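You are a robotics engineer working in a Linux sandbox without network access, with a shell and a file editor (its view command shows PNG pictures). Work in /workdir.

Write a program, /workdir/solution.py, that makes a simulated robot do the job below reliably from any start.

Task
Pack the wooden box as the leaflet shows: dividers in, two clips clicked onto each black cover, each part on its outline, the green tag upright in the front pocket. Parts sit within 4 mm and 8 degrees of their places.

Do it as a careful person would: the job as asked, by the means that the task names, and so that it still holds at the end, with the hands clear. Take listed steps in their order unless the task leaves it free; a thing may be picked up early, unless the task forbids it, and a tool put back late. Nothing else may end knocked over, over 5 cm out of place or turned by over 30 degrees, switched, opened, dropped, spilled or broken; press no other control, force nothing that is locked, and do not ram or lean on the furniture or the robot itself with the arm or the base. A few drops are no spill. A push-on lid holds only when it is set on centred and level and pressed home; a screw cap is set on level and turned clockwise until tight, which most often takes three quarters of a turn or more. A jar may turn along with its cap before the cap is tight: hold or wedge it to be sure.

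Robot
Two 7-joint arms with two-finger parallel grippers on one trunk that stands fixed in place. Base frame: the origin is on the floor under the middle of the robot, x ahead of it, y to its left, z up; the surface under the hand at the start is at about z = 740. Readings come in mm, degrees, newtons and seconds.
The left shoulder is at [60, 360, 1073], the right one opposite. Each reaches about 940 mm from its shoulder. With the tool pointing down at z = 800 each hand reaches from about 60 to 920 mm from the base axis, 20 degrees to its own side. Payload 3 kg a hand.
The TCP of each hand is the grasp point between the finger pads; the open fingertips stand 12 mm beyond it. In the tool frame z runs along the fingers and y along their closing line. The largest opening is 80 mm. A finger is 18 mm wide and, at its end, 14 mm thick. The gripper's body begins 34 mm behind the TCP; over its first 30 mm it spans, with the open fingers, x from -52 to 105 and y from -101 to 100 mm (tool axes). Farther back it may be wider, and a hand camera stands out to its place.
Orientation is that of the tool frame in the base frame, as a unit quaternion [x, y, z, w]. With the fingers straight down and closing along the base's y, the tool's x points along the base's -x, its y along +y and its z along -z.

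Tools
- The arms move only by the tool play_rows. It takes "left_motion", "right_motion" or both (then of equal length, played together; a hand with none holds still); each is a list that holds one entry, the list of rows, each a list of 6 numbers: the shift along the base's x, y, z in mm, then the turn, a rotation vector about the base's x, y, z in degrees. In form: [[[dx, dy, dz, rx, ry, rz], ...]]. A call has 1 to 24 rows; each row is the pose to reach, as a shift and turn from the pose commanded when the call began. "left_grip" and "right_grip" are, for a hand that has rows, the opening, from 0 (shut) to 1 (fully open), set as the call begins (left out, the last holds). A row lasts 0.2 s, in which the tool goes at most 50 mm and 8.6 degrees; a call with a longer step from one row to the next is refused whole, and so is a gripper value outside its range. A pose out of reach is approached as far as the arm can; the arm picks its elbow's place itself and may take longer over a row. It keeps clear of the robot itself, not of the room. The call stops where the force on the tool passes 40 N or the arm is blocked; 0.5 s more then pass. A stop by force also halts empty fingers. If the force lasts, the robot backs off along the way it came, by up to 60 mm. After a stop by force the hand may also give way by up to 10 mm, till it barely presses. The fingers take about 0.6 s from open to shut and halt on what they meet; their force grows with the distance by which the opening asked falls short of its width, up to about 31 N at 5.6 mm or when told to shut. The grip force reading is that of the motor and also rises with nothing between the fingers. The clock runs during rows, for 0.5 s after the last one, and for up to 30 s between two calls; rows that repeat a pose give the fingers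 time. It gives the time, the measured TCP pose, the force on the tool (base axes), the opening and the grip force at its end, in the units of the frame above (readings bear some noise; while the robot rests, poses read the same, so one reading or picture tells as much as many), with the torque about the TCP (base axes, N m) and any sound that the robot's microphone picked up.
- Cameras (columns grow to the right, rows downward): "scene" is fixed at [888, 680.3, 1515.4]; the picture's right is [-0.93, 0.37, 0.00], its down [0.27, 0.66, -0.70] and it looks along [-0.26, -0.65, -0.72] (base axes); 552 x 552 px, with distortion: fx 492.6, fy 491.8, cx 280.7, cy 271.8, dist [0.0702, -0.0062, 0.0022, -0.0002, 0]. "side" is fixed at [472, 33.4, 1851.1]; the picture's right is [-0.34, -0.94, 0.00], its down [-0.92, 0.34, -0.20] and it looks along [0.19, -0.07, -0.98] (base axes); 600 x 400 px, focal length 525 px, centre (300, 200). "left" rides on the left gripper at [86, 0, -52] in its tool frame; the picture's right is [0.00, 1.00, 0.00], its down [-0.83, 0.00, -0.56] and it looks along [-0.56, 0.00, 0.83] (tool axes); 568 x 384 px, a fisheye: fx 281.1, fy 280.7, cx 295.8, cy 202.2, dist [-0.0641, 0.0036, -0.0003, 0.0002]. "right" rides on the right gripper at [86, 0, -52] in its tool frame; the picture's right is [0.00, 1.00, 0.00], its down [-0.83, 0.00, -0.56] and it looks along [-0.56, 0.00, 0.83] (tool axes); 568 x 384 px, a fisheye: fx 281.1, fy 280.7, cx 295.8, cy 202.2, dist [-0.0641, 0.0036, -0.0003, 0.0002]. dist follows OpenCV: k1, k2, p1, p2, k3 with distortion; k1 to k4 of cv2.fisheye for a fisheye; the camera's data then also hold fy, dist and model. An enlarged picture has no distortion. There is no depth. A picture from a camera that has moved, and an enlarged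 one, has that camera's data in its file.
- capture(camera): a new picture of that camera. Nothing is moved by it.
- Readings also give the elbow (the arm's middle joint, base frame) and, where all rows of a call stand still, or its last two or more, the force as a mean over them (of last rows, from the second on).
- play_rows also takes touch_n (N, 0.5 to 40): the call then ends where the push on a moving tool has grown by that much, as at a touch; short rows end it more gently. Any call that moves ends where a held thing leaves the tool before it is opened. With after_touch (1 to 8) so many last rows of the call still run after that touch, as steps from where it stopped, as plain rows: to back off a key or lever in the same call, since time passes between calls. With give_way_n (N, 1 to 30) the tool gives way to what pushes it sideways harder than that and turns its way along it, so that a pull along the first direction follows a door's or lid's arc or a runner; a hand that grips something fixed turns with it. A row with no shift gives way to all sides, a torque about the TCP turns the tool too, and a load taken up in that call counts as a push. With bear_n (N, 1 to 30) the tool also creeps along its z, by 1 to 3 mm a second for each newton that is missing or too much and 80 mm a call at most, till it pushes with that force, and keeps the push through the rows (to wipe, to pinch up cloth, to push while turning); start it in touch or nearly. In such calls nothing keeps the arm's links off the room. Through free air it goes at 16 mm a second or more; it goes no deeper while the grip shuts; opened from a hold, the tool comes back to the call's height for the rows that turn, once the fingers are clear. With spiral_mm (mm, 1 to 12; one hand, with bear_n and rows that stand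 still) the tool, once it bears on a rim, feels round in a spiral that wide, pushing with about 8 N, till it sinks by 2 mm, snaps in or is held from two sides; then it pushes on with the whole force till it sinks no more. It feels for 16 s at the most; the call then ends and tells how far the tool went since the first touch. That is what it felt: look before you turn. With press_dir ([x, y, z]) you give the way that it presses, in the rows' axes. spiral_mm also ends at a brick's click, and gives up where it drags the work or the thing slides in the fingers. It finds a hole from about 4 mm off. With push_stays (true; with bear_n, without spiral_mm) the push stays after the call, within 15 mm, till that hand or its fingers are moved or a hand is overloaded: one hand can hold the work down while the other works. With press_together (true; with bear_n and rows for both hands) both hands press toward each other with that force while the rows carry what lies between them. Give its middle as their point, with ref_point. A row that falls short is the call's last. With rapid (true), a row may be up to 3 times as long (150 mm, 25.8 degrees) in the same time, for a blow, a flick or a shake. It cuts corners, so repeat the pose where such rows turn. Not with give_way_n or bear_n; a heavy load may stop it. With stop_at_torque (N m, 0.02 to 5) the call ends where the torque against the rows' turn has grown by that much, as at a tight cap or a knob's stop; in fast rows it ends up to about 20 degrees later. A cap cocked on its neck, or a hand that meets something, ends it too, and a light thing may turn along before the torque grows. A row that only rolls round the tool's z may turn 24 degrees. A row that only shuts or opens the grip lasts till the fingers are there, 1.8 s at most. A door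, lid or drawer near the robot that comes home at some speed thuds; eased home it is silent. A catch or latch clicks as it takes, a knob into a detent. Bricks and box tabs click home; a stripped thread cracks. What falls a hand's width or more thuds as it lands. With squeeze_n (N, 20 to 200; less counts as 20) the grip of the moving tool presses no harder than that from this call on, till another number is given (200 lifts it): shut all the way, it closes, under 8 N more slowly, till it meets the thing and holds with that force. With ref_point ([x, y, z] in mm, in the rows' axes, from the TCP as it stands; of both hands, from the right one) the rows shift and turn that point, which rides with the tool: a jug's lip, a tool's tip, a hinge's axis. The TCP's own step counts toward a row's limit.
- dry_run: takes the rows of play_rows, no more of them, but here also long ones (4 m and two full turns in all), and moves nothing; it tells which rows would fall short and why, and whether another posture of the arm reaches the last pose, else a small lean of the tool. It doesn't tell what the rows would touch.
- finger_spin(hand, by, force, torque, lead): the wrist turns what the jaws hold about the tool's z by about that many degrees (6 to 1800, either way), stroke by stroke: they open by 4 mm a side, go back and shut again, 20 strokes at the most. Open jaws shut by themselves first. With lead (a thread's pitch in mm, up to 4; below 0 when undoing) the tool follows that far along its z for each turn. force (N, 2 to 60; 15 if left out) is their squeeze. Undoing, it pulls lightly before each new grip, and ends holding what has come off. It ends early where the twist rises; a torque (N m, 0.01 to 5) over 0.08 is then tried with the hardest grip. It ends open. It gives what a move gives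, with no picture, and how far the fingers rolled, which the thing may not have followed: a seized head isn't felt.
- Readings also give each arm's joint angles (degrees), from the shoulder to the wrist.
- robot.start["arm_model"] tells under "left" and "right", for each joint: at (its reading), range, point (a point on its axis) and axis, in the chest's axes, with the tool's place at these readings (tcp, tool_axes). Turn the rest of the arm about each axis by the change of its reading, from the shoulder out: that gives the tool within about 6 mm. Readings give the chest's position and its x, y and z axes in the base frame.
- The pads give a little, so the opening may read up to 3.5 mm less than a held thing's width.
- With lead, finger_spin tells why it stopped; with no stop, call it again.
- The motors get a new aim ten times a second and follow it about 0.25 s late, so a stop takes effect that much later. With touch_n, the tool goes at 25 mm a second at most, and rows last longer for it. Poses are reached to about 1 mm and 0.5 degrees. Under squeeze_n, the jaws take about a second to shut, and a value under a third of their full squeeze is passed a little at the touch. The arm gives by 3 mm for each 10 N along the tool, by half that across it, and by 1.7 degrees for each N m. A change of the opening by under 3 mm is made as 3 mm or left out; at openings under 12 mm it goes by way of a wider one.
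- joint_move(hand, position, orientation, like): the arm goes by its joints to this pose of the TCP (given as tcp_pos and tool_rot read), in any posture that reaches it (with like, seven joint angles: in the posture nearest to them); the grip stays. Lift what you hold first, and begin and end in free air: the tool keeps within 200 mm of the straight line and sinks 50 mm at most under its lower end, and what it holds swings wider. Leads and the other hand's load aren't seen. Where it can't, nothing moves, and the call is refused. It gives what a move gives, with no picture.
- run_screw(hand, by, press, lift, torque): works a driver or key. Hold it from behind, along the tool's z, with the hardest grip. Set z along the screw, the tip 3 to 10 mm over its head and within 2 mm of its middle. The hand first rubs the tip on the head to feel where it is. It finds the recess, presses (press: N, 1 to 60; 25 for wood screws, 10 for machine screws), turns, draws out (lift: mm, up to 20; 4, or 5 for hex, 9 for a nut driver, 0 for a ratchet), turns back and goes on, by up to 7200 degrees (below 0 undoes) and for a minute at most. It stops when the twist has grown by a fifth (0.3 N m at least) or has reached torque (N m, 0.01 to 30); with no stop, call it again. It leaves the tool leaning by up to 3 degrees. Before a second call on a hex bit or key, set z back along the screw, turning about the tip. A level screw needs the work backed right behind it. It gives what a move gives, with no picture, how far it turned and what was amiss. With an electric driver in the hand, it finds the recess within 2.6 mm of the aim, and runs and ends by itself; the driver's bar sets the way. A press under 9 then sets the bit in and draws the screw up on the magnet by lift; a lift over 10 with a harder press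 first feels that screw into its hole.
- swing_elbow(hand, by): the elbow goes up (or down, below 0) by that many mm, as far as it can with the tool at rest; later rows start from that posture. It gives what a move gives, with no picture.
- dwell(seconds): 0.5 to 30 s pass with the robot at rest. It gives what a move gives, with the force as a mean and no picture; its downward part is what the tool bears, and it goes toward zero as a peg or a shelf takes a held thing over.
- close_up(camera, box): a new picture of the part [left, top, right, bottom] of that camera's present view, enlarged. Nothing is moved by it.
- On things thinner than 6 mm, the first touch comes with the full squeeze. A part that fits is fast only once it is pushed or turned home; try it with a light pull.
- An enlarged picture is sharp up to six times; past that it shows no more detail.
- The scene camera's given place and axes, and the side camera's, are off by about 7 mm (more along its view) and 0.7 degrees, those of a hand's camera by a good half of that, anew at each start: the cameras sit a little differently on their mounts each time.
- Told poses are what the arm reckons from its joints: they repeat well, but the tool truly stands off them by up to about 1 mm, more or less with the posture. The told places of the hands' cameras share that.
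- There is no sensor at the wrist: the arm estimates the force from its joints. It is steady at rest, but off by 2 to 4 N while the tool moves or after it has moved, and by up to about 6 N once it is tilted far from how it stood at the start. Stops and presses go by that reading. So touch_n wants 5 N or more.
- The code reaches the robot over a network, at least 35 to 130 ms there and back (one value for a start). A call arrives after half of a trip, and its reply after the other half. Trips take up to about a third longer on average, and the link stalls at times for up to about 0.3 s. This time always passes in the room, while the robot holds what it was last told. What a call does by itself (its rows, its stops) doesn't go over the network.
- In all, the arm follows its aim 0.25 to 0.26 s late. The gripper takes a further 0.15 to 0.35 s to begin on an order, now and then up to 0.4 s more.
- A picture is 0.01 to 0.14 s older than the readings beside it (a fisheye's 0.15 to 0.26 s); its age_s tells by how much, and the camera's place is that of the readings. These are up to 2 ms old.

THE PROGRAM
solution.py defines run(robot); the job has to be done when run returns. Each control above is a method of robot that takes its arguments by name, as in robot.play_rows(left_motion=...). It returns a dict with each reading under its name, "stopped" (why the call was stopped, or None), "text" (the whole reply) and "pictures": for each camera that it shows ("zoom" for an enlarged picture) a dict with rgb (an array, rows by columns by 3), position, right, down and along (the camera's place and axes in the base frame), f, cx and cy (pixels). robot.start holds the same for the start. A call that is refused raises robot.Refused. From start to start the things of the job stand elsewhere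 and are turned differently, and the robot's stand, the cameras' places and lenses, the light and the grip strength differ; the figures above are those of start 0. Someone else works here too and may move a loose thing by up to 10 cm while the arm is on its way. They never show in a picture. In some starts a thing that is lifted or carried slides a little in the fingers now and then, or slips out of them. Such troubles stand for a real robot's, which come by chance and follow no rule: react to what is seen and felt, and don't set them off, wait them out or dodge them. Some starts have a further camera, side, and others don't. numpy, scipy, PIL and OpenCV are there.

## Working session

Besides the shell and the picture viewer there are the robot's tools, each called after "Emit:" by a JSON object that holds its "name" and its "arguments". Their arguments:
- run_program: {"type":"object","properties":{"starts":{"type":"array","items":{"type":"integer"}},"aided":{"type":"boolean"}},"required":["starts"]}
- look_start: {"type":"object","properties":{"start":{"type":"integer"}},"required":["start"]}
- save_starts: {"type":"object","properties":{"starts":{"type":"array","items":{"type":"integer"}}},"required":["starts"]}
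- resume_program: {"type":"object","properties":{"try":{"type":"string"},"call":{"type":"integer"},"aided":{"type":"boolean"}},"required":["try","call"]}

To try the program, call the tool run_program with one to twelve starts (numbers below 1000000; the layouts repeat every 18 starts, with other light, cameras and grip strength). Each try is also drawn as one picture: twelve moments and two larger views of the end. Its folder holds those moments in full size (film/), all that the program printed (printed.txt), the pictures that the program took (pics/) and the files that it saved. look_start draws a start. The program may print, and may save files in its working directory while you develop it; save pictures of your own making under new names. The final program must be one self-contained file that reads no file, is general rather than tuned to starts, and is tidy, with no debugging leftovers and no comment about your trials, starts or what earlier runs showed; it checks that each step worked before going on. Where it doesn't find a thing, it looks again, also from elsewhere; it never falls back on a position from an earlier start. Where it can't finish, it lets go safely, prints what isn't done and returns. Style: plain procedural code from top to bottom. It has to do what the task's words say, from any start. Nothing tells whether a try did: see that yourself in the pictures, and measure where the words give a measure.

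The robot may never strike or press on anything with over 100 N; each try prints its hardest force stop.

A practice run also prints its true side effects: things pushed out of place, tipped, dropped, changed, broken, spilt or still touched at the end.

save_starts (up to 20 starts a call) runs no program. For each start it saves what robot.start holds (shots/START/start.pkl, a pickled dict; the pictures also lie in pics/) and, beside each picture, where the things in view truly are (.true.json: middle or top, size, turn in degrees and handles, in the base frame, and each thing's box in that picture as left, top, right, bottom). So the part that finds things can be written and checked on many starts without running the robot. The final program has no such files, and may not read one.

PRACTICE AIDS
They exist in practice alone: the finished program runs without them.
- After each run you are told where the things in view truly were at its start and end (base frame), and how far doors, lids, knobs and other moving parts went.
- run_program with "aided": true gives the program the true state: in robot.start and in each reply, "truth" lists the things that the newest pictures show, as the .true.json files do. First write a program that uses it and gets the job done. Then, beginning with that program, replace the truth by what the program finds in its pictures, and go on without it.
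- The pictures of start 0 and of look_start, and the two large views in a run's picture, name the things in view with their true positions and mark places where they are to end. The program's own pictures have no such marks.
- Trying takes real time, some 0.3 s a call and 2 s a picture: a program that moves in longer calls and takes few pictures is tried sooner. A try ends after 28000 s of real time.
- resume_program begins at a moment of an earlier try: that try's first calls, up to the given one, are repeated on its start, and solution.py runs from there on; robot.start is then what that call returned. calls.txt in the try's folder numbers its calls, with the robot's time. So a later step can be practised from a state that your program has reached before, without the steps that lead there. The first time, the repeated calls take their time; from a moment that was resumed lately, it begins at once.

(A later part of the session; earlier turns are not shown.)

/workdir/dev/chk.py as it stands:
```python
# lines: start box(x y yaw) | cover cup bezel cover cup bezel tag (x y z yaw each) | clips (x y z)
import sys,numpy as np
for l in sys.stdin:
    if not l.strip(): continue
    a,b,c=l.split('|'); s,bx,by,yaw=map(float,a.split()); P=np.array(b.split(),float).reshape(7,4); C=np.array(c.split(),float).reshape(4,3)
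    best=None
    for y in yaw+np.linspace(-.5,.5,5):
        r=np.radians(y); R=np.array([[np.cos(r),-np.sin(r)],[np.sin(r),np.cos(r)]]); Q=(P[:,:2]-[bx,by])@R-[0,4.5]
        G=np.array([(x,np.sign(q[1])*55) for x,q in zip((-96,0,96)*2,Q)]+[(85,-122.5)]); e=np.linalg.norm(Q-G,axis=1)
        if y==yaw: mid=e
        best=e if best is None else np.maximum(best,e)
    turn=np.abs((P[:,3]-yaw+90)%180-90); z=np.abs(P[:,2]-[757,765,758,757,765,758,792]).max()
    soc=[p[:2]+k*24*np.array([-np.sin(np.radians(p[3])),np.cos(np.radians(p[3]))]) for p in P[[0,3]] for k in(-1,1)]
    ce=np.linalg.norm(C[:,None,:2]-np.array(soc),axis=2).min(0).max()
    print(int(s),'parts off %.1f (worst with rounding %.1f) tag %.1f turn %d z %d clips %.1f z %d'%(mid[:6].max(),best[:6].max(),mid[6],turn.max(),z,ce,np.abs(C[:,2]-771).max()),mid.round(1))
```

Emit:
{"name": "run_program", "arguments": {"starts": [179,180,181,182,183,184,185,186,187,188,189,190]}}

```text
start 179: the program ran to its end; ended at 1256 s after 678 calls; force stops 0; side effects: none; picture: runs/035_start179/film.png
truly, at the start (base frame, mm): wooden set box middle [585.0, -242.0, 769.0], turned -2.0 degrees; long divider middle [695.0, 30.0, 769.0], turned 0.0 degrees; short divider middle [695.0, 120.0, 769.0], turned 0.0 degrees; short divider middle [695.0, 75.0, 769.0], turned 0.0 degrees; black trim cover middle [604.0, -418.0, 747.0], turned -95.0 degrees; grey pull cup middle [473.0, -517.0, 755.0], turned 54.0 degrees; silver switch bezel middle [520.0, -653.0, 748.0], turned -9.0 degrees; black trim cover middle [759.0, -439.0, 747.0], turned -97.0 degrees; grey pull cup middle [647.0, -506.0, 755.0], turned -91.0 degrees; silver switch bezel middle [731.0, -623.0, 748.0], turned -15.0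 degrees; green lot tag middle [785.0, 205.0, 778.0], turned -90.0 degrees; white cover clip middle [508.0, 131.0, 752.0], turned -78.0 degrees; white cover clip middle [536.0, 191.0, 752.0], turned 156.0 degrees; white cover clip middle [584.0, 195.0, 752.0], turned -80.0 degrees; white cover clip middle [687.0, 207.0, 752.0], turned -60.0 degrees; blue stock tote middle [670.0, -800.0, 777.0], turned -90.0 degrees
truly, at the end (base frame, mm): wooden set box middle [585.0, -242.0, 769.0], turned -2.0 degrees; long divider middle [585.0, -237.0, 773.0], turned -2.0 degrees; short divider middle [633.0, -239.0, 773.0], turned 88.0 degrees; short divider middle [537.0, -235.0, 773.0], turned 88.0 degrees; black trim cover middle [486.0, -288.0, 757.0], turned -2.0 degrees; grey pull cup middle [584.0, -292.0, 765.0], turned 178.0 degrees; silver switch bezel middle [679.0, -296.0, 758.0], turned -2.0 degrees; black trim cover middle [491.0, -177.0, 757.0], turned -3.0 degrees; grey pull cup middle [588.0, -183.0, 765.0], turned -2.0 degrees; silver switch bezel middle [685.0, -186.0, 758.0], turned -2.0 degrees; green lot tag middle [665.0, -363.0, 792.0], turned 178.0 degrees; white cover clip middle [485.0, -312.0, 771.0], turned -61.0 degrees; white cover clip middle [487.0, -264.0, 771.0], turned 38.0 degrees; white cover clip middle [490.0, -201.0, 771.0], turned -84.0 degrees; white cover clip middle [493.0, -153.0, 771.0], turned 171.0 degrees; blue stock tote middle [670.0, 400.0, 777.0], turned -90.0 degrees
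The box is packed.

start 180: the program ran to its end; ended at 1303 s after 719 calls; force stops 0; side effects: none; picture: runs/035_start180/film.png
truly, at the start (base frame, mm): wooden set box middle [710.0, -9.0, 769.0], turned -93.0 degrees; long divider middle [695.0, 230.0, 769.0], turned 0.0 degrees; short divider middle [695.0, 320.0, 769.0], turned 0.0 degrees; short divider middle [695.0, 275.0, 769.0], turned 0.0 degrees; black trim cover middle [482.0, -122.0, 747.0], turned -90.0 degrees; grey pull cup middle [470.0, -296.0, 755.0], turned -59.0 degrees; silver switch bezel middle [611.0, -426.0, 748.0], turned -13.0 degrees; black trim cover middle [715.0, -237.0, 747.0], turned -71.0 degrees; grey pull cup middle [871.0, -305.0, 755.0], turned 40.0 degrees; silver switch bezel middle [737.0, -361.0, 748.0], turned 96.0 degrees; green lot tag middle [785.0, 405.0, 778.0], turned -90.0 degrees; white cover clip middle [473.0, 286.0, 752.0], turned -77.0 degrees; white cover clip middle [645.0, 444.0, 752.0], turned -63.0 degrees; white cover clip middle [665.0, 386.0, 752.0], turned -92.0 degrees; white cover clip middle [727.0, 401.0, 752.0], turned 171.0 degrees
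truly, at the end (base frame, mm): wooden set box middle [709.0, -9.0, 769.0], turned -93.0 degrees; long divider middle [714.0, -10.0, 773.0], turned -93.0 degrees; short divider middle [716.0, 38.0, 773.0], turned -3.0 degrees; short divider middle [713.0, -58.0, 773.0], turned -3.0 degrees; black trim cover middle [663.0, 90.0, 757.0], turned -94.0 degrees; grey pull cup middle [659.0, -8.0, 765.0], turned -93.0 degrees; silver switch bezel middle [765.0, -108.0, 758.0], turned 88.0 degrees; black trim cover middle [772.0, 83.0, 757.0], turned 88.0 degrees; grey pull cup middle [769.0, -12.0, 765.0], turned 87.0 degrees; silver switch bezel middle [654.0, -102.0, 758.0], turned 87.0 degrees; green lot tag middle [587.0, -89.0, 792.0], turned -93.0 degrees; white cover clip middle [639.0, 91.0, 771.0], turned -109.0 degrees; white cover clip middle [748.0, 84.0, 771.0], turned -149.0 degrees; white cover clip middle [796.0, 82.0, 771.0], turned -138.0 degrees; white cover clip middle [687.0, 88.0, 771.0], turned -48.0 degrees; blue stock tote middle [670.0, 600.0, 777.0], turned -90.0 degrees
The box is packed.

start 181: the program ran to its end; ended at 872 s after 534 calls; force stops 0; side effects: none; picture: runs/035_start181/film.png
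truly, at the start (base frame, mm): wooden set box middle [612.0, 18.0, 769.0], turned -28.0 degrees; long divider middle [695.0, 230.0, 769.0], turned 0.0 degrees; short divider middle [695.0, 320.0, 769.0], turned 0.0 degrees; short divider middle [695.0, 275.0, 769.0], turned 0.0 degrees; black trim cover middle [586.0, -234.0, 747.0], turned -96.0 degrees; grey pull cup middle [615.0, -317.0, 755.0], turned -91.0 degrees; silver switch bezel middle [647.0, -421.0, 748.0], turned -175.0 degrees; black trim cover middle [754.0, -252.0, 747.0], turned -95.0 degrees; grey pull cup middle [488.0, -337.0, 755.0], turned 47.0 degrees; silver switch bezel middle [805.0, -327.0, 748.0], turned -92.0 degrees; green lot tag middle [785.0, 405.0, 778.0], turned -90.0 degrees; white cover clip middle [461.0, 294.0, 752.0], turned -88.0 degrees; white cover clip middle [536.0, 381.0, 752.0], turned -85.0 degrees; white cover clip middle [666.0, 391.0, 752.0], turned -49.0 degrees; white cover clip middle [706.0, 435.0, 752.0], turned -90.0 degrees; leaflet middle [935.0, -28.0, 873.0], turned -89.0 degrees
truly, at the end (base frame, mm): wooden set box middle [612.0, 19.0, 769.0], turned -28.0 degrees; long divider middle [614.0, 23.0, 773.0], turned -28.0 degrees; short divider middle [572.0, 45.0, 773.0], turned -118.0 degrees; short divider middle [656.0, -1.0, 773.0], turned -118.0 degrees; black trim cover middle [554.0, 117.0, 757.0], turned -29.0 degrees; grey pull cup middle [640.0, 71.0, 765.0], turned -28.0 degrees; silver switch bezel middle [725.0, 27.0, 758.0], turned -28.0 degrees; black trim cover middle [502.0, 20.0, 757.0], turned -28.0 degrees; grey pull cup middle [589.0, -26.0, 765.0], turned -28.0 degrees; silver switch bezel middle [674.0, -73.0, 758.0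], turned -28.0 degrees; green lot tag middle [632.0, -125.0, 792.0], turned 151.0 degrees; white cover clip middle [513.0, 41.0, 771.0], turned 143.0 degrees; white cover clip middle [490.0, -1.0, 771.0], turned 150.0 degrees; white cover clip middle [543.0, 96.0, 771.0], turned -54.0 degrees; white cover clip middle [566.0, 138.0, 771.0], turned 157.0 degrees; blue stock tote middle [670.0, -600.0, 777.0], turned -90.0 degrees
The box is packed.

start 182: the program ran to its end; ended at 996 s after 614 calls; force stops 0; side effects: none; picture: runs/035_start182/film.png
truly, at the start (base frame, mm): wooden set box middle [657.0, 57.0, 769.0], turned 176.0 degrees; long divider middle [695.0, 230.0, 769.0], turned 0.0 degrees; short divider middle [695.0, 320.0, 769.0], turned 0.0 degrees; short divider middle [695.0, 275.0, 769.0], turned 0.0 degrees; black trim cover middle [572.0, -237.0, 747.0], turned -72.0 degrees; grey pull cup middle [606.0, -356.0, 755.0], turned -109.0 degrees; silver switch bezel middle [404.0, -42.0, 748.0], turned 8.0 degrees; black trim cover middle [713.0, -159.0, 747.0], turned -59.0 degrees; grey pull cup middle [648.0, -456.0, 755.0], turned 102.0 degrees; silver switch bezel middle [890.0, -404.0, 748.0], turned -147.0 degrees; green lot tag middle [785.0, 405.0, 778.0], turned -90.0 degrees; white cover clip middle [467.0, 342.0, 752.0], turned 176.0 degrees; white cover clip middle [561.0, 395.0, 752.0], turned -10.0 degrees; white cover clip middle [603.0, 416.0, 752.0], turned -77.0 degrees; white cover clip middle [671.0, 422.0, 752.0], turned -172.0 degrees; blue stock tote middle [670.0, 600.0, 777.0], turned -90.0 degrees
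truly, at the end (base frame, mm): wooden set box middle [651.0, 57.0, 769.0], turned 175.0 degrees; long divider middle [650.0, 52.0, 773.0], turned -5.0 degrees; short divider middle [699.0, 47.0, 773.0], turned -95.0 degrees; short divider middle [603.0, 57.0, 773.0], turned -95.0 degrees; black trim cover middle [751.0, 101.0, 757.0], turned -6.0 degrees; grey pull cup middle [655.0, 107.0, 765.0], turned -5.0 degrees; silver switch bezel middle [559.0, 116.0, 758.0], turned 175.0 degrees; black trim cover middle [743.0, -11.0, 757.0], turned -5.0 degrees; grey pull cup middle [645.0, -3.0, 765.0], turned 175.0 degrees; silver switch bezel middle [550.0, 6.0, 758.0], turned -6.0 degrees; green lot tag middle [576.0, 182.0, 792.0], turned 175.0 degrees; white cover clip middle [749.0, 77.0, 771.0], turned 50.0 degrees; white cover clip middle [741.0, -35.0, 771.0], turned 157.0 degrees; white cover clip middle [745.0, 13.0, 771.0], turned -126.0 degrees; white cover clip middle [753.0, 125.0, 771.0], turned 110.0 degrees; blue stock tote middle [670.0, 600.0, 777.0], turned -90.0 degrees
The box is packed.

start 183: the program ran to its end; ended at 1041 s after 640 calls; force stops 0; side effects: none; picture: runs/035_start183/film.png
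truly, at the start (base frame, mm): wooden set box middle [734.0, -43.0, 769.0], turned 87.0 degrees; long divider middle [745.0, 180.0, 769.0], turned 0.0 degrees; short divider middle [745.0, 270.0, 769.0], turned 0.0 degrees; short divider middle [745.0, 225.0, 769.0], turned 0.0 degrees; black trim cover middle [581.0, -285.0, 747.0], turned -60.0 degrees; grey pull cup middle [932.0, -338.0, 755.0], turned 0.0 degrees; silver switch bezel middle [557.0, -480.0, 748.0], turned 48.0 degrees; black trim cover middle [712.0, -265.0, 747.0], turned -89.0 degrees; grey pull cup middle [722.0, -358.0, 755.0], turned -103.0 degrees; silver switch bezel middle [791.0, -447.0, 748.0], turned -90.0 degrees; green lot tag middle [835.0, 355.0, 778.0], turned -90.0 degrees; white cover clip middle [700.0, 398.0, 752.0], turned -107.0 degrees; white cover clip middle [549.0, 363.0, 752.0], turned -78.0 degrees; white cover clip middle [659.0, 363.0, 752.0], turned -94.0 degrees; white cover clip middle [745.0, 334.0, 752.0], turned -108.0 degrees; blue stock tote middle [720.0, -650.0, 777.0], turned -90.0 degrees
truly, at the end (base frame, mm): wooden set box middle [734.0, -43.0, 769.0], turned 87.0 degrees; long divider middle [730.0, -43.0, 773.0], turned -93.0 degrees; short divider middle [727.0, -91.0, 773.0], turned -3.0 degrees; short divider middle [733.0, 5.0, 773.0], turned -3.0 degrees; black trim cover middle [777.0, -142.0, 757.0], turned -94.0 degrees; grey pull cup middle [675.0, -39.0, 765.0], turned -93.0 degrees; silver switch bezel middle [790.0, 49.0, 758.0], turned 86.0 degrees; black trim cover middle [667.0, -135.0, 757.0], turned -94.0 degrees; grey pull cup middle [785.0, -46.0, 765.0], turned -94.0 degrees; silver switch bezel middle [681.0, 57.0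, 758.0], turned -93.0 degrees; green lot tag middle [857.0, 36.0, 792.0], turned -93.0 degrees; white cover clip middle [643.0, -133.0, 771.0], turned 154.0 degrees; white cover clip middle [801.0, -143.0, 771.0], turned -118.0 degrees; white cover clip middle [753.0, -140.0, 771.0], turned -62.0 degrees; white cover clip middle [691.0, -136.0, 771.0], turned -165.0 degrees; blue stock tote middle [720.0, 550.0, 777.0], turned -90.0 degrees
The box is packed.

start 184: the program ran to its end; ended at 1004 s after 648 calls; force stops 0; side effects: none; picture: runs/035_start184/film.png
truly, at the start (base frame, mm): wooden set box middle [636.0, 102.0, 769.0], turned -13.0 degrees; long divider middle [695.0, 330.0, 769.0], turned 0.0 degrees; short divider middle [695.0, 420.0, 769.0], turned 0.0 degrees; short divider middle [695.0, 375.0, 769.0], turned 0.0 degrees; black trim cover middle [567.0, -125.0, 747.0], turned -83.0 degrees; grey pull cup middle [473.0, -277.0, 755.0], turned 63.0 degrees; silver switch bezel middle [640.0, -251.0, 748.0], turned 25.0 degrees; black trim cover middle [737.0, -115.0, 747.0], turned -80.0 degrees; grey pull cup middle [415.0, -124.0, 755.0], turned -38.0 degrees; silver switch bezel middle [865.0, -220.0, 748.0], turned 157.0 degrees; green lot tag middle [785.0, 505.0, 778.0], turned -90.0 degrees; white cover clip middle [532.0, 382.0, 752.0], turned 15.0 degrees; white cover clip middle [549.0, 432.0, 752.0], turned -79.0 degrees; white cover clip middle [626.0, 551.0, 752.0], turned 164.0 degrees; white cover clip middle [718.0, 508.0, 752.0], turned -25.0 degrees; blue stock tote middle [670.0, -500.0, 777.0], turned -90.0 degrees
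truly, at the end (base frame, mm): wooden set box middle [636.0, 102.0, 769.0], turned -13.0 degrees; long divider middle [637.0, 107.0, 773.0], turned -13.0 degrees; short divider middle [685.0, 96.0, 773.0], turned -103.0 degrees; short divider middle [590.0, 118.0, 773.0], turned -103.0 degrees; black trim cover middle [531.0, 76.0, 757.0], turned -13.0 degrees; grey pull cup middle [625.0, 54.0, 765.0], turned 167.0 degrees; silver switch bezel middle [719.0, 31.0, 758.0], turned 166.0 degrees; black trim cover middle [557.0, 184.0, 757.0], turned -14.0 degrees; grey pull cup middle [649.0, 161.0, 765.0], turned -13.0 degrees; silver switch bezel middle [746.0, 139.0, 758.0], turned -13.0 degrees; green lot tag middle [692.0, -30.0, 792.0], turned 167.0 degrees; white cover clip middle [526.0, 53.0, 771.0], turned 2.0 degrees; white cover clip middle [537.0, 100.0, 771.0], turned 166.0 degrees; white cover clip middle [551.0, 160.0, 771.0], turned -16.0 degrees; white cover clip middle [562.0, 207.0, 771.0], turned -136.0 degrees; blue stock tote middle [670.0, -500.0, 777.0], turned -90.0 degrees
The box is packed.

start 185: the program ran to its end; ended at 1003 s after 617 calls; force stops 0; side effects: none; picture: runs/035_start185/film.png
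truly, at the start (base frame, mm): wooden set box middle [669.0, 89.0, 769.0], turned -96.0 degrees; long divider middle [695.0, 330.0, 769.0], turned 0.0 degrees; short divider middle [695.0, 420.0, 769.0], turned 0.0 degrees; short divider middle [695.0, 375.0, 769.0], turned 0.0 degrees; black trim cover middle [556.0, -161.0, 747.0], turned -114.0 degrees; grey pull cup middle [504.0, -273.0, 755.0], turned 22.0 degrees; silver switch bezel middle [435.0, -133.0, 748.0], turned -62.0 degrees; black trim cover middle [797.0, -133.0, 747.0], turned 97.0 degrees; grey pull cup middle [795.0, -220.0, 755.0], turned -95.0 degrees; silver switch bezel middle [688.0, -358.0, 748.0], turned 124.0 degrees; green lot tag middle [785.0, 505.0, 778.0], turned -90.0 degrees; white cover clip middle [533.0, 503.0, 752.0], turned -90.0 degrees; white cover clip middle [515.0, 429.0, 752.0], turned -124.0 degrees; white cover clip middle [601.0, 503.0, 752.0], turned -82.0 degrees; white cover clip middle [620.0, 550.0, 752.0], turned 127.0 degrees; blue stock tote middle [670.0, -500.0, 777.0], turned -90.0 degrees
truly, at the end (base frame, mm): wooden set box middle [669.0, 89.0, 769.0], turned -96.0 degrees; long divider middle [674.0, 88.0, 773.0], turned -96.0 degrees; short divider middle [669.0, 40.0, 773.0], turned -6.0 degrees; short divider middle [680.0, 136.0, 773.0], turned -6.0 degrees; black trim cover middle [629.0, 190.0, 757.0], turned -97.0 degrees; grey pull cup middle [620.0, 95.0, 765.0], turned 83.0 degrees; silver switch bezel middle [610.0, -1.0, 758.0], turned -96.0 degrees; black trim cover middle [737.0, 178.0, 757.0], turned -96.0 degrees; grey pull cup middle [730.0, 82.0, 765.0], turned -97.0 degrees; silver switch bezel middle [719.0, -13.0, 758.0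], turned 84.0 degrees; green lot tag middle [544.0, 17.0, 792.0], turned -96.0 degrees; white cover clip middle [652.0, 188.0, 771.0], turned -126.0 degrees; white cover clip middle [605.0, 193.0, 771.0], turned 157.0 degrees; white cover clip middle [713.0, 181.0, 771.0], turned -23.0 degrees; white cover clip middle [761.0, 175.0, 771.0], turned 24.0 degrees; blue stock tote middle [670.0, -500.0, 777.0], turned -90.0 degrees
The box is packed.

start 186: the program ran to its end; ended at 949 s after 589 calls; force stops 0; side effects: none; picture: runs/035_start186/film.png
truly, at the start (base frame, mm): wooden set box middle [730.0, 60.0, 769.0], turned -96.0 degrees; long divider middle [745.0, 280.0, 769.0], turned 0.0 degrees; short divider middle [745.0, 370.0, 769.0], turned 0.0 degrees; short divider middle [745.0, 325.0, 769.0], turned 0.0 degrees; black trim cover middle [654.0, -228.0, 747.0], turned -82.0 degrees; grey pull cup middle [496.0, 28.0, 755.0], turned -4.0 degrees; silver switch bezel middle [535.0, -245.0, 748.0], turned 133.0 degrees; black trim cover middle [824.0, -169.0, 747.0], turned -100.0 degrees; grey pull cup middle [768.0, -303.0, 755.0], turned -135.0 degrees; silver switch bezel middle [815.0, -403.0, 748.0], turned 104.0 degrees; green lot tag middle [835.0, 455.0, 778.0], turned -90.0 degrees; white cover clip middle [599.0, 344.0, 752.0], turned -3.0 degrees; white cover clip middle [526.0, 399.0, 752.0], turned -106.0 degrees; white cover clip middle [706.0, 487.0, 752.0], turned -108.0 degrees; white cover clip middle [754.0, 460.0, 752.0], turned -84.0 degrees; blue stock tote middle [720.0, -550.0, 777.0], turned -90.0 degrees
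truly, at the end (base frame, mm): wooden set box middle [730.0, 60.0, 769.0], turned -96.0 degrees; long divider middle [734.0, 59.0, 773.0], turned -96.0 degrees; short divider middle [739.0, 107.0, 773.0], turned -6.0 degrees; short divider middle [730.0, 11.0, 773.0], turned -6.0 degrees; black trim cover middle [688.0, 160.0, 757.0], turned 84.0 degrees; grey pull cup middle [788.0, 53.0, 765.0], turned 84.0 degrees; silver switch bezel middle [670.0, -29.0, 758.0], turned 84.0 degrees; black trim cover middle [797.0, 151.0, 757.0], turned -95.0 degrees; grey pull cup middle [680.0, 65.0, 765.0], turned -96.0 degrees; silver switch bezel middle [780.0, -42.0, 758.0], turned -96.0 degrees; green lot tag middle [604.0, -12.0, 792.0], turned -96.0 degrees; white cover clip middle [712.0, 157.0, 771.0], turned 99.0 degrees; white cover clip middle [664.0, 163.0, 771.0], turned -142.0 degrees; white cover clip middle [821.0, 148.0, 771.0], turned 156.0 degrees; white cover clip middle [773.0, 153.0, 771.0], turned -115.0 degrees; blue stock tote middle [720.0, -550.0, 777.0], turned -90.0 degrees
The box is packed.

start 187: the program ran to its end; ended at 1117 s after 646 calls; force stops 0; side effects: none; picture: runs/035_start187/film.png
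truly, at the start (base frame, mm): wooden set box middle [706.0, -24.0, 769.0], turned -94.0 degrees; long divider middle [695.0, 230.0, 769.0], turned 0.0 degrees; short divider middle [695.0, 320.0, 769.0], turned 0.0 degrees; short divider middle [695.0, 275.0, 769.0], turned 0.0 degrees; black trim cover middle [571.0, -250.0, 747.0], turned -89.0 degrees; grey pull cup middle [489.0, -86.0, 755.0], turned -173.0 degrees; silver switch bezel middle [552.0, -335.0, 748.0], turned -60.0 degrees; black trim cover middle [768.0, -235.0, 747.0], turned -88.0 degrees; grey pull cup middle [592.0, -440.0, 755.0], turned -70.0 degrees; silver switch bezel middle [689.0, -343.0, 748.0], turned -102.0 degrees; green lot tag middle [785.0, 405.0, 778.0], turned -90.0 degrees; white cover clip middle [437.0, 352.0, 752.0], turned -86.0 degrees; white cover clip middle [560.0, 426.0, 752.0], turned -176.0 degrees; white cover clip middle [550.0, 331.0, 752.0], turned -64.0 degrees; white cover clip middle [628.0, 427.0, 752.0], turned -84.0 degrees
truly, at the end (base frame, mm): wooden set box middle [706.0, -23.0, 769.0], turned -94.0 degrees; long divider middle [711.0, -23.0, 773.0], turned -94.0 degrees; short divider middle [715.0, 25.0, 773.0], turned -4.0 degrees; short divider middle [709.0, -72.0, 773.0], turned -4.0 degrees; black trim cover middle [662.0, 78.0, 757.0], turned 86.0 degrees; grey pull cup middle [655.0, -19.0, 765.0], turned 86.0 degrees; silver switch bezel middle [649.0, -114.0, 758.0], turned -94.0 degrees; black trim cover middle [770.0, 69.0, 757.0], turned 86.0 degrees; grey pull cup middle [766.0, -25.0, 765.0], turned -94.0 degrees; silver switch bezel middle [760.0, -123.0, 758.0], turned -94.0 degrees; green lot tag middle [583.0, -100.0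, 792.0], turned -93.0 degrees; white cover clip middle [794.0, 67.0, 771.0], turned -120.0 degrees; white cover clip middle [686.0, 76.0, 771.0], turned -5.0 degrees; white cover clip middle [638.0, 80.0, 771.0], turned 130.0 degrees; white cover clip middle [746.0, 71.0, 771.0], turned -166.0 degrees; blue stock tote middle [670.0, 600.0, 777.0], turned -90.0 degrees
The box is packed.

start 188: the program ran to its end; ended at 889 s after 556 calls; force stops 0; side effects: none; picture: runs/035_start188/film.png
truly, at the start (base frame, mm): wooden set box middle [640.0, -80.0, 769.0], turned -16.0 degrees; long divider middle [695.0, 130.0, 769.0], turned 0.0 degrees; short divider middle [695.0, 220.0, 769.0], turned 0.0 degrees; short divider middle [695.0, 175.0, 769.0], turned 0.0 degrees; black trim cover middle [604.0, -335.0, 747.0], turned -87.0 degrees; grey pull cup middle [436.0, -345.0, 755.0], turned 32.0 degrees; silver switch bezel middle [769.0, -572.0, 748.0], turned -97.0 degrees; black trim cover middle [810.0, -311.0, 747.0], turned -99.0 degrees; grey pull cup middle [534.0, -543.0, 755.0], turned 148.0 degrees; silver switch bezel middle [898.0, -493.0, 748.0], turned 65.0 degrees; green lot tag middle [785.0, 305.0, 778.0], turned -90.0 degrees; white cover clip middle [463.0, 253.0, 752.0], turned -104.0 degrees; white cover clip middle [555.0, 321.0, 752.0], turned -81.0 degrees; white cover clip middle [574.0, 268.0, 752.0], turned -15.0 degrees; white cover clip middle [851.0, 198.0, 752.0], turned -114.0 degrees
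truly, at the end (base frame, mm): wooden set box middle [640.0, -80.0, 769.0], turned -16.0 degrees; long divider middle [641.0, -75.0, 773.0], turned -16.0 degrees; short divider middle [594.0, -62.0, 773.0], turned -106.0 degrees; short divider middle [688.0, -88.0, 773.0], turned -106.0 degrees; black trim cover middle [533.0, -101.0, 757.0], turned -17.0 degrees; grey pull cup middle [657.0, -22.0, 765.0], turned -16.0 degrees; silver switch bezel middle [720.0, -155.0, 758.0], turned -17.0 degrees; black trim cover middle [563.0, 5.0, 757.0], turned -16.0 degrees; grey pull cup middle [626.0, -128.0, 765.0], turned 164.0 degrees; silver switch bezel middle [749.0, -48.0, 758.0], turned 164.0 degrees; green lot tag middle [688.0, -217.0, 792.0], turned 163.0 degrees; white cover clip middle [526.0, -124.0, 771.0], turned 137.0 degrees; white cover clip middle [540.0, -78.0, 771.0], turned -129.0 degrees; white cover clip middle [556.0, -18.0, 771.0], turned -108.0 degrees; white cover clip middle [569.0, 28.0, 771.0], turned 175.0 degrees; blue stock tote middle [670.0, 500.0, 777.0], turned -90.0 degrees
The box is packed.

start 189: the program ran to its end; ended at 987 s after 614 calls; force stops 0; side effects: none; picture: runs/035_start189/film.png
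truly, at the start (base frame, mm): wooden set box middle [692.0, -99.0, 769.0], turned -95.0 degrees; long divider middle [695.0, 130.0, 769.0], turned 0.0 degrees; short divider middle [695.0, 220.0, 769.0], turned 0.0 degrees; short divider middle [695.0, 175.0, 769.0], turned 0.0 degrees; black trim cover middle [575.0, -357.0, 747.0], turned -92.0 degrees; grey pull cup middle [479.0, -182.0, 755.0], turned 47.0 degrees; silver switch bezel middle [475.0, -531.0, 748.0], turned -78.0 degrees; black trim cover middle [708.0, -348.0, 747.0], turned -71.0 degrees; grey pull cup middle [485.0, -292.0, 755.0], turned -179.0 degrees; silver switch bezel middle [842.0, -424.0, 748.0], turned -114.0 degrees; green lot tag middle [785.0, 305.0, 778.0], turned -90.0 degrees; white cover clip middle [554.0, 301.0, 752.0], turned -74.0 degrees; white cover clip middle [491.0, 252.0, 752.0], turned -55.0 degrees; white cover clip middle [661.0, 286.0, 752.0], turned -178.0 degrees; white cover clip middle [710.0, 281.0, 752.0], turned -94.0 degrees
truly, at the end (base frame, mm): wooden set box middle [692.0, -99.0, 769.0], turned -95.0 degrees; long divider middle [697.0, -100.0, 773.0], turned -95.0 degrees; short divider middle [702.0, -52.0, 773.0], turned -5.0 degrees; short divider middle [693.0, -148.0, 773.0], turned -5.0 degrees; black trim cover middle [651.0, 2.0, 757.0], turned -96.0 degrees; grey pull cup middle [752.0, -105.0, 765.0], turned -96.0 degrees; silver switch bezel middle [632.0, -190.0, 758.0], turned -95.0 degrees; black trim cover middle [759.0, -10.0, 757.0], turned -95.0 degrees; grey pull cup middle [642.0, -94.0, 765.0], turned 85.0 degrees; silver switch bezel middle [742.0, -200.0, 758.0], turned -96.0 degrees; green lot tag middle [567.0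, -173.0, 792.0], turned 86.0 degrees; white cover clip middle [675.0, -1.0, 771.0], turned -110.0 degrees; white cover clip middle [627.0, 4.0, 771.0], turned -78.0 degrees; white cover clip middle [735.0, -8.0, 771.0], turned -74.0 degrees; white cover clip middle [783.0, -12.0, 771.0], turned -93.0 degrees; blue stock tote middle [670.0, 500.0, 777.0], turned -90.0 degrees
The box is packed.

start 190: the program ran to its end; ended at 976 s after 594 calls; force stops 0; side effects: none; picture: runs/035_start190/film.png
truly, at the start (base frame, mm): wooden set box middle [718.0, -38.0, 769.0], turned -89.0 degrees; long divider middle [695.0, 180.0, 769.0], turned 0.0 degrees; short divider middle [695.0, 270.0, 769.0], turned 0.0 degrees; short divider middle [695.0, 225.0, 769.0], turned 0.0 degrees; black trim cover middle [466.0, -237.0, 747.0], turned -122.0 degrees; grey pull cup middle [886.0, -344.0, 755.0], turned 131.0 degrees; silver switch bezel middle [506.0, -511.0, 748.0], turned -112.0 degrees; black trim cover middle [709.0, -327.0, 747.0], turned -102.0 degrees; grey pull cup middle [726.0, -410.0, 755.0], turned -92.0 degrees; silver switch bezel middle [455.0, -358.0, 748.0], turned 116.0 degrees; green lot tag middle [785.0, 355.0, 778.0], turned -90.0 degrees; white cover clip middle [588.0, 390.0, 752.0], turned -69.0 degrees; white cover clip middle [627.0, 335.0, 752.0], turned -117.0 degrees; white cover clip middle [550.0, 303.0, 752.0], turned 139.0 degrees; white cover clip middle [844.0, 244.0, 752.0], turned -64.0 degrees; blue stock tote middle [670.0, 550.0, 777.0], turned -90.0 degrees
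truly, at the end (base frame, mm): wooden set box middle [718.0, -42.0, 769.0], turned -89.0 degrees; long divider middle [723.0, -42.0, 773.0], turned -89.0 degrees; short divider middle [722.0, 6.0, 773.0], turned 1.0 degrees; short divider middle [724.0, -91.0, 773.0], turned 1.0 degrees; black trim cover middle [774.0, 55.0, 757.0], turned -89.0 degrees; grey pull cup middle [779.0, -41.0, 765.0], turned 91.0 degrees; silver switch bezel middle [780.0, -137.0, 758.0], turned -90.0 degrees; black trim cover middle [666.0, 54.0, 757.0], turned -89.0 degrees; grey pull cup middle [668.0, -43.0, 765.0], turned -89.0 degrees; silver switch bezel middle [670.0, -137.0, 758.0], turned 91.0 degrees; green lot tag middle [602.0, -129.0, 792.0], turned 91.0 degrees; white cover clip middle [750.0, 55.0, 771.0], turned -133.0 degrees; white cover clip middle [690.0, 54.0, 771.0], turned -54.0 degrees; white cover clip middle [642.0, 53.0, 771.0], turned 116.0 degrees; white cover clip middle [798.0, 56.0, 771.0], turned -69.0 degrees; blue stock tote middle [670.0, 550.0, 777.0], turned -90.0 degrees
The box is packed.
```

```bash
cd /workdir; python dev/chk.py <<'EOF'
179 585 -242 -2|486 -288 757 -2 584 -292 765 178 679 -296 758 -2 491 -177 757 -3 588 -183 765 -2 685 -186 758 -2 665 -363 792 178|485 -312 771 487 -264 771 490 -201 771 493 -153 771
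180 709 -9 -93|663 90 757 -94 659 -8 765 -93 765 -108 758 88 772 83 757 88 769 -12 765 87 654 -102 758 87 587 -89 792 -93|639 91 771 748 84 771 796 82 771 687 88 771
181 612 19 -28|554 117 757 -29 640 71 765 -28 725 27 758 -28 502 20 757 -28 589 -26 765 -28 674 -73 758 -28 632 -125 792 151|513 41 771 490 -1 771 543 96 771 566 138 771
182 651 57 175|751 101 757 -6 655 107 765 -5 559 116 758 175 743 -11 757 -5 645 -3 765 175 550 6 758 -6 576 182 792 175|749 77 771 741 -35 771 745 13 771 753 125 771
183 734 -43 87|777 -142 757 -94 675 -39 765 -93 790 49 758 86 667 -135 757 -94 785 -46 765 -94 681 57 758 -93 857 36 792 -93|643 -133 771 801 -143 771 753 -140 771 691 -136 771
184 636 102 -13|531 76 757 -13 625 54 765 167 719 31 758 166 557 184 757 -14 649 161 765 -13 746 139 758 -13 692 -30 792 167|526 53 771 537 100 771 551 160 771 562 207 771
185 669 89 -96|629 190 757 -97 620 95 765 83 610 -1 758 -96 737 178 757 -96 730 82 765 -97 719 -13 758 84 544 17 792 -96|652 188 771 605 193 771 713 181 771 761 175 771
186 730 60 -96|688 160 757 84 788 53 765 84 670 -29 758 84 797 151 757 -95 680 65 765 -96 780 -42 758 -96 604 -12 792 -96|712 157 771 664 163 771 821 148 771 773 153 771
187 706 -23 -94|662 78 757 86 655 -19 765 86 649 -114 758 -94 770 69 757 86 766 -25 765 -94 760 -123 758 -94 583 -100 792 -93|794 67 771 686 76 771 638 80 771 746 71 771
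188 640 -80 -16|533 -101 757 -17 657 -22 765 -16 720 -155 758 -17 563 5 757 -16 626 -128 765 164 749 -48 758 164 688 -217 792 163|526 -124 771 540 -78 771 556 -18 771 569 28 771
189 692 -99 -95|651 2 757 -96 752 -105 765 -96 632 -190 758 -95 759 -10 757 -95 642 -94 765 85 742 -200 758 -96 567 -173 792 86|675 -1 771 627 4 771 735 -8 771 783 -12 771
190 718 -42 -89|774 55 757 -89 779 -41 765 91 780 -137 758 -90 666 54 757 -89 668 -43 765 -89 670 -137 758 91 602 -129 792 91|750 55 771 690 54 771 642 53 771 798 56 771
EOF
for s in $(seq 179 190); do echo -n "$s: "; awk '$4=="capture"||$4=="close_up"{ if($4=="capture"){ if(last==$1-2&&k=="capture") n++; else {n=1; first=$1} ; if(n==3 && first>46) printf "look-again@%d ", first } last=$1; k=$4 }' runs/035_start$s/calls.txt; echo; done; cat runs/035_start180/printed.txt; ls runs/035_start180; head -3 runs/035_start180/calls.txt; md5sum solution.py old/final_035.py
```

```text
179 parts off 2.2 (worst with rounding 3.0) tag 0.8 turn 1 z 0 clips 0.7 z 0 [1.7 0.9 0.3 2.2 1.  2.  0.8]
180 parts off 1.7 (worst with rounding 2.5) tag 1.3 turn 1 z 0 clips 0.7 z 0 [0.8 1.7 1.6 1.6 0.6 0.5 1.3]
181 parts off 2.5 (worst with rounding 2.9) tag 0.4 turn 1 z 0 clips 0.8 z 0 [1.2 0.5 0.6 1.6 0.8 2.5 0.4]
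182 parts off 2.1 (worst with rounding 3.0) tag 0.6 turn 1 z 0 clips 0.5 z 0 [2.1 0.5 0.8 1.6 1.1 0.2 0.6]
183 parts off 2.7 (worst with rounding 3.6) tag 0.8 turn 1 z 0 clips 0.7 z 0 [2.5 1.  1.3 2.7 0.7 1.7 0.8]
184 parts off 3.1 (worst with rounding 3.6) tag 2.1 turn 1 z 0 clips 0.9 z 0 [1.6 1.3 0.8 2.7 1.1 3.1 2.1]
185 parts off 2.0 (worst with rounding 2.2) tag 1.3 turn 1 z 0 clips 1.2 z 0 [0.3 1.4 1.3 1.2 2.  0.9 1.3]
186 parts off 2.8 (worst with rounding 3.8) tag 0.3 turn 1 z 0 clips 0.9 z 0 [2.  1.4 1.2 2.8 0.4 0.9 0.3]
187 parts off 2.2 (worst with rounding 3.0) tag 0.8 turn 1 z 0 clips 0.3 z 0 [1.7 0.8 1.2 2.1 2.2 1.3 0.8]
188 parts off 1.7 (worst with rounding 2.4) tag 1.2 turn 1 z 0 clips 0.6 z 0 [1.3 1.  1.6 1.7 0.5 1.3 1.2]
189 parts off 1.6 (worst with rounding 2.3) tag 0.4 turn 1 z 0 clips 0.5 z 0 [1.3 1.1 1.3 1.6 0.7 0.9 0.4]
190 parts off 2.0 (worst with rounding 2.7) tag 0.5 turn 1 z 0 clips 0.6 z 0 [1.8 1.5 0.8 0.9 0.5 2.  0.5]
179: look-again@114 look-again@167 look-again@508 
180: look-again@257 look-again@277 look-again@417 
181: 
182: look-again@185 
183: 
184: look-again@543 
185: look-again@163 
186: 
187: look-again@140 
188: 
189: 
190: look-again@140 
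The box is packed.
calls.txt
film
film.png
pics
printed.txt
solution.py
1 3.8 s play_rows
2 4.9 s play_rows
3 7.7 s play_rows
57128a7bdab104bb80cca38070127258  solution.py
57128a7bdab104bb80cca38070127258  old/final_035.py
```

View /workdir/runs/035_start180/film.png

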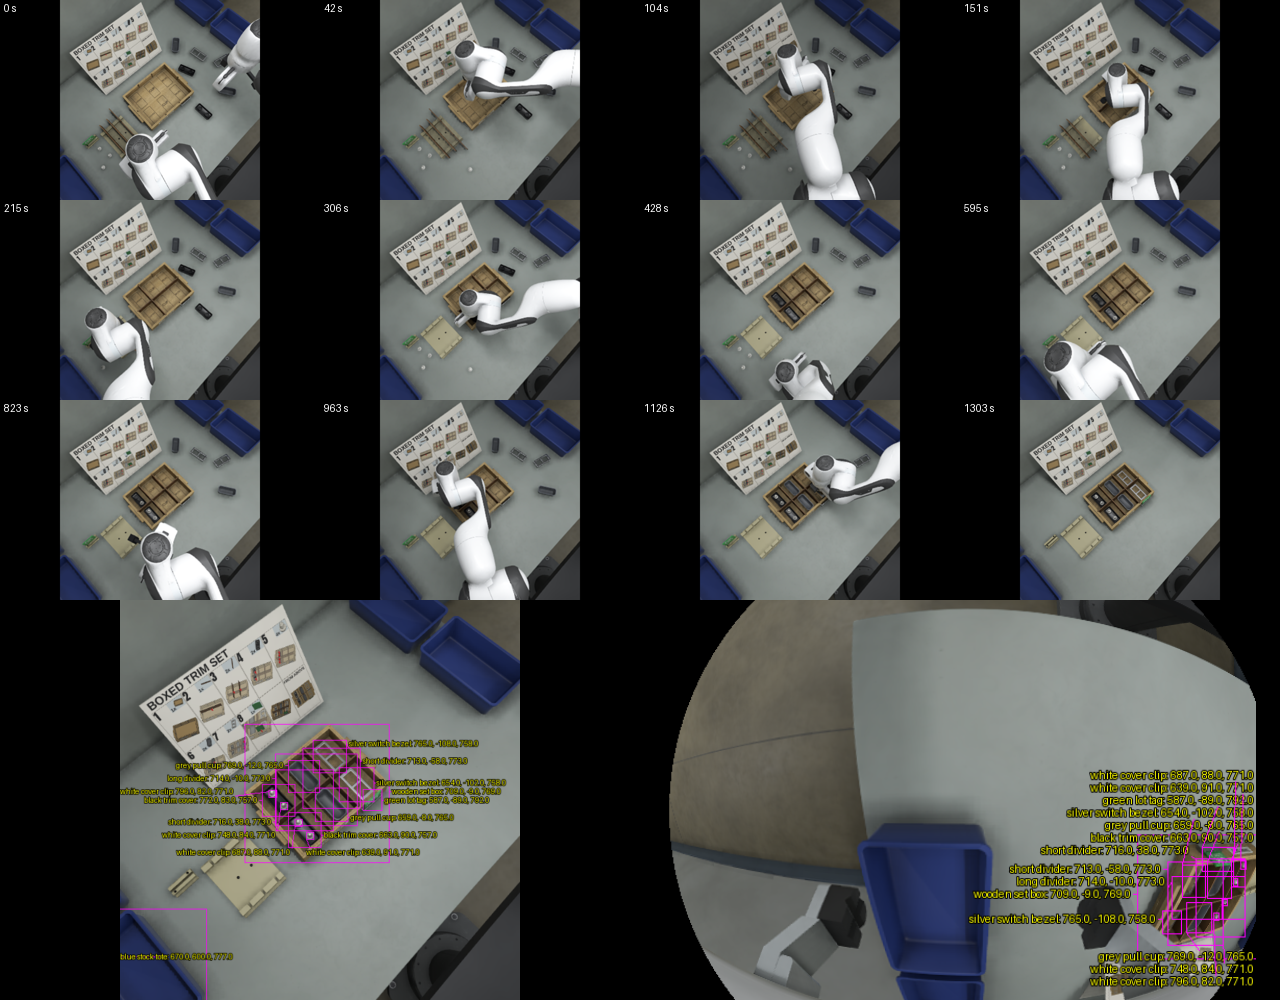

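```bash
cd /workdir/dev; cat > t45.py <<'EOF'
import os,cv2,numpy as np
ev=[(179,114),(179,167),(179,508),(180,257),(180,277),(180,417),(182,185),(184,543),(185,163),(187,140),(190,140)]
rows=[]
for s,c in ev:
    d=f'/workdir/runs/035_start{s}'; C=[l.split() for l in open(d+'/calls.txt')]
    pc=[int(x[0]) for x in C if x[3] in('capture','close_up')]
    P=sorted((int(f.split('_')[0]),f) for f in os.listdir(d+'/pics') if f.endswith('png') and not f.startswith('000'))
    assert len(P)==len(pc),(len(P),len(pc)); i=pc.index(c)
    print(s,c,''.join({'play_rows':'.','capture':'C','close_up':'z'}.get(x[3],'j')+('|' if int(x[0])==c-1 else '') for x in C[c-32:c+50]))
    ims=[]
    for k in(i-2,i-1,i+1,i+3,i+5):
        im=cv2.imread(d+'/pics/'+P[k][1]); im=cv2.resize(im,(int(im.shape[1]*170/im.shape[0]),170),interpolation=cv2.INTER_AREA); t=np.zeros((170,252 if k==i+1 else 172,3),np.uint8); w=min(t.shape[1],im.shape[1]); o=(im.shape[1]-w)//2; t[:,:w]=im[:,o:o+w]
        cv2.putText(t,f'{s}:{pc[k]}',(2,14),0,0.5,(0,255,255),1); ims.append(t)
    rows.append(np.hstack(ims))
rows.append(rows[0]*0)
cv2.imwrite('m.png',np.hstack([np.vstack(rows[:6]),np.vstack(rows[6:])]))
ims=[]
for s in range(179,191):
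    f=cv2.imread(f'/workdir/runs/035_start{s}/film.png'); ims.append(cv2.resize(f[400:600,1020:1220],(400,400),interpolation=cv2.INTER_CUBIC))
print(sorted(os.listdir('/workdir/runs/035_start180/film')))
cv2.imwrite('m2.png',np.vstack([np.hstack(ims[k:k+4]) for k in(0,4,8)]))
EOF
python t45.py
```

```text
179 114 ...C.................z.........|C.C.C.....z.z.z.z....z.......C................j...z
179 167 .......C................j...z..|C.C.C..z.z.z.z...z......zC............Cz..z......zC
179 508 ...zC............Cz..z.........|C.C.C..z.z.z.z.j..z.......zC............Cz..z......
180 257 .................Cz..z.........|C.C.C...z.z.z.z..z..C.C.C...z.z.z.z.j...z.......zCz
180 277 .z.........C.C.C...z.z.z.z..z..|C.C.C...z.z.z.z.j...z.......zCzz...................
180 417 .......Cz......................|C.C.C...z.z.z.z.j...z.z.z.z........................
182 185 .z......zC............Cz....z..|C.C.C...z.z.z.z..z......zCzz.......................
184 543 .......z.z.......zC............|C.C.C.C.Cz..z.......zC...........Cz..Cz..Cz..Cz..Cz
185 163 ..zC............Cz....z........|C.C.C..z.z.z.z...z......z..............z......zC...
187 140 .C....................z........|C.C.C..z.z.z.z...z.......zC............Cz...z......
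190 140 C....................z.........|C.C.C..z.z.z.z...z......zC............Cz.....z.....
['00_0s.png', '01_42s.png', '02_104s.png', '03_151s.png', '04_215s.png', '05_306s.png', '06_428s.png', '07_595s.png', '08_823s.png', '09_963s.png', '10_1126s.png', '11_1303s.png']
```

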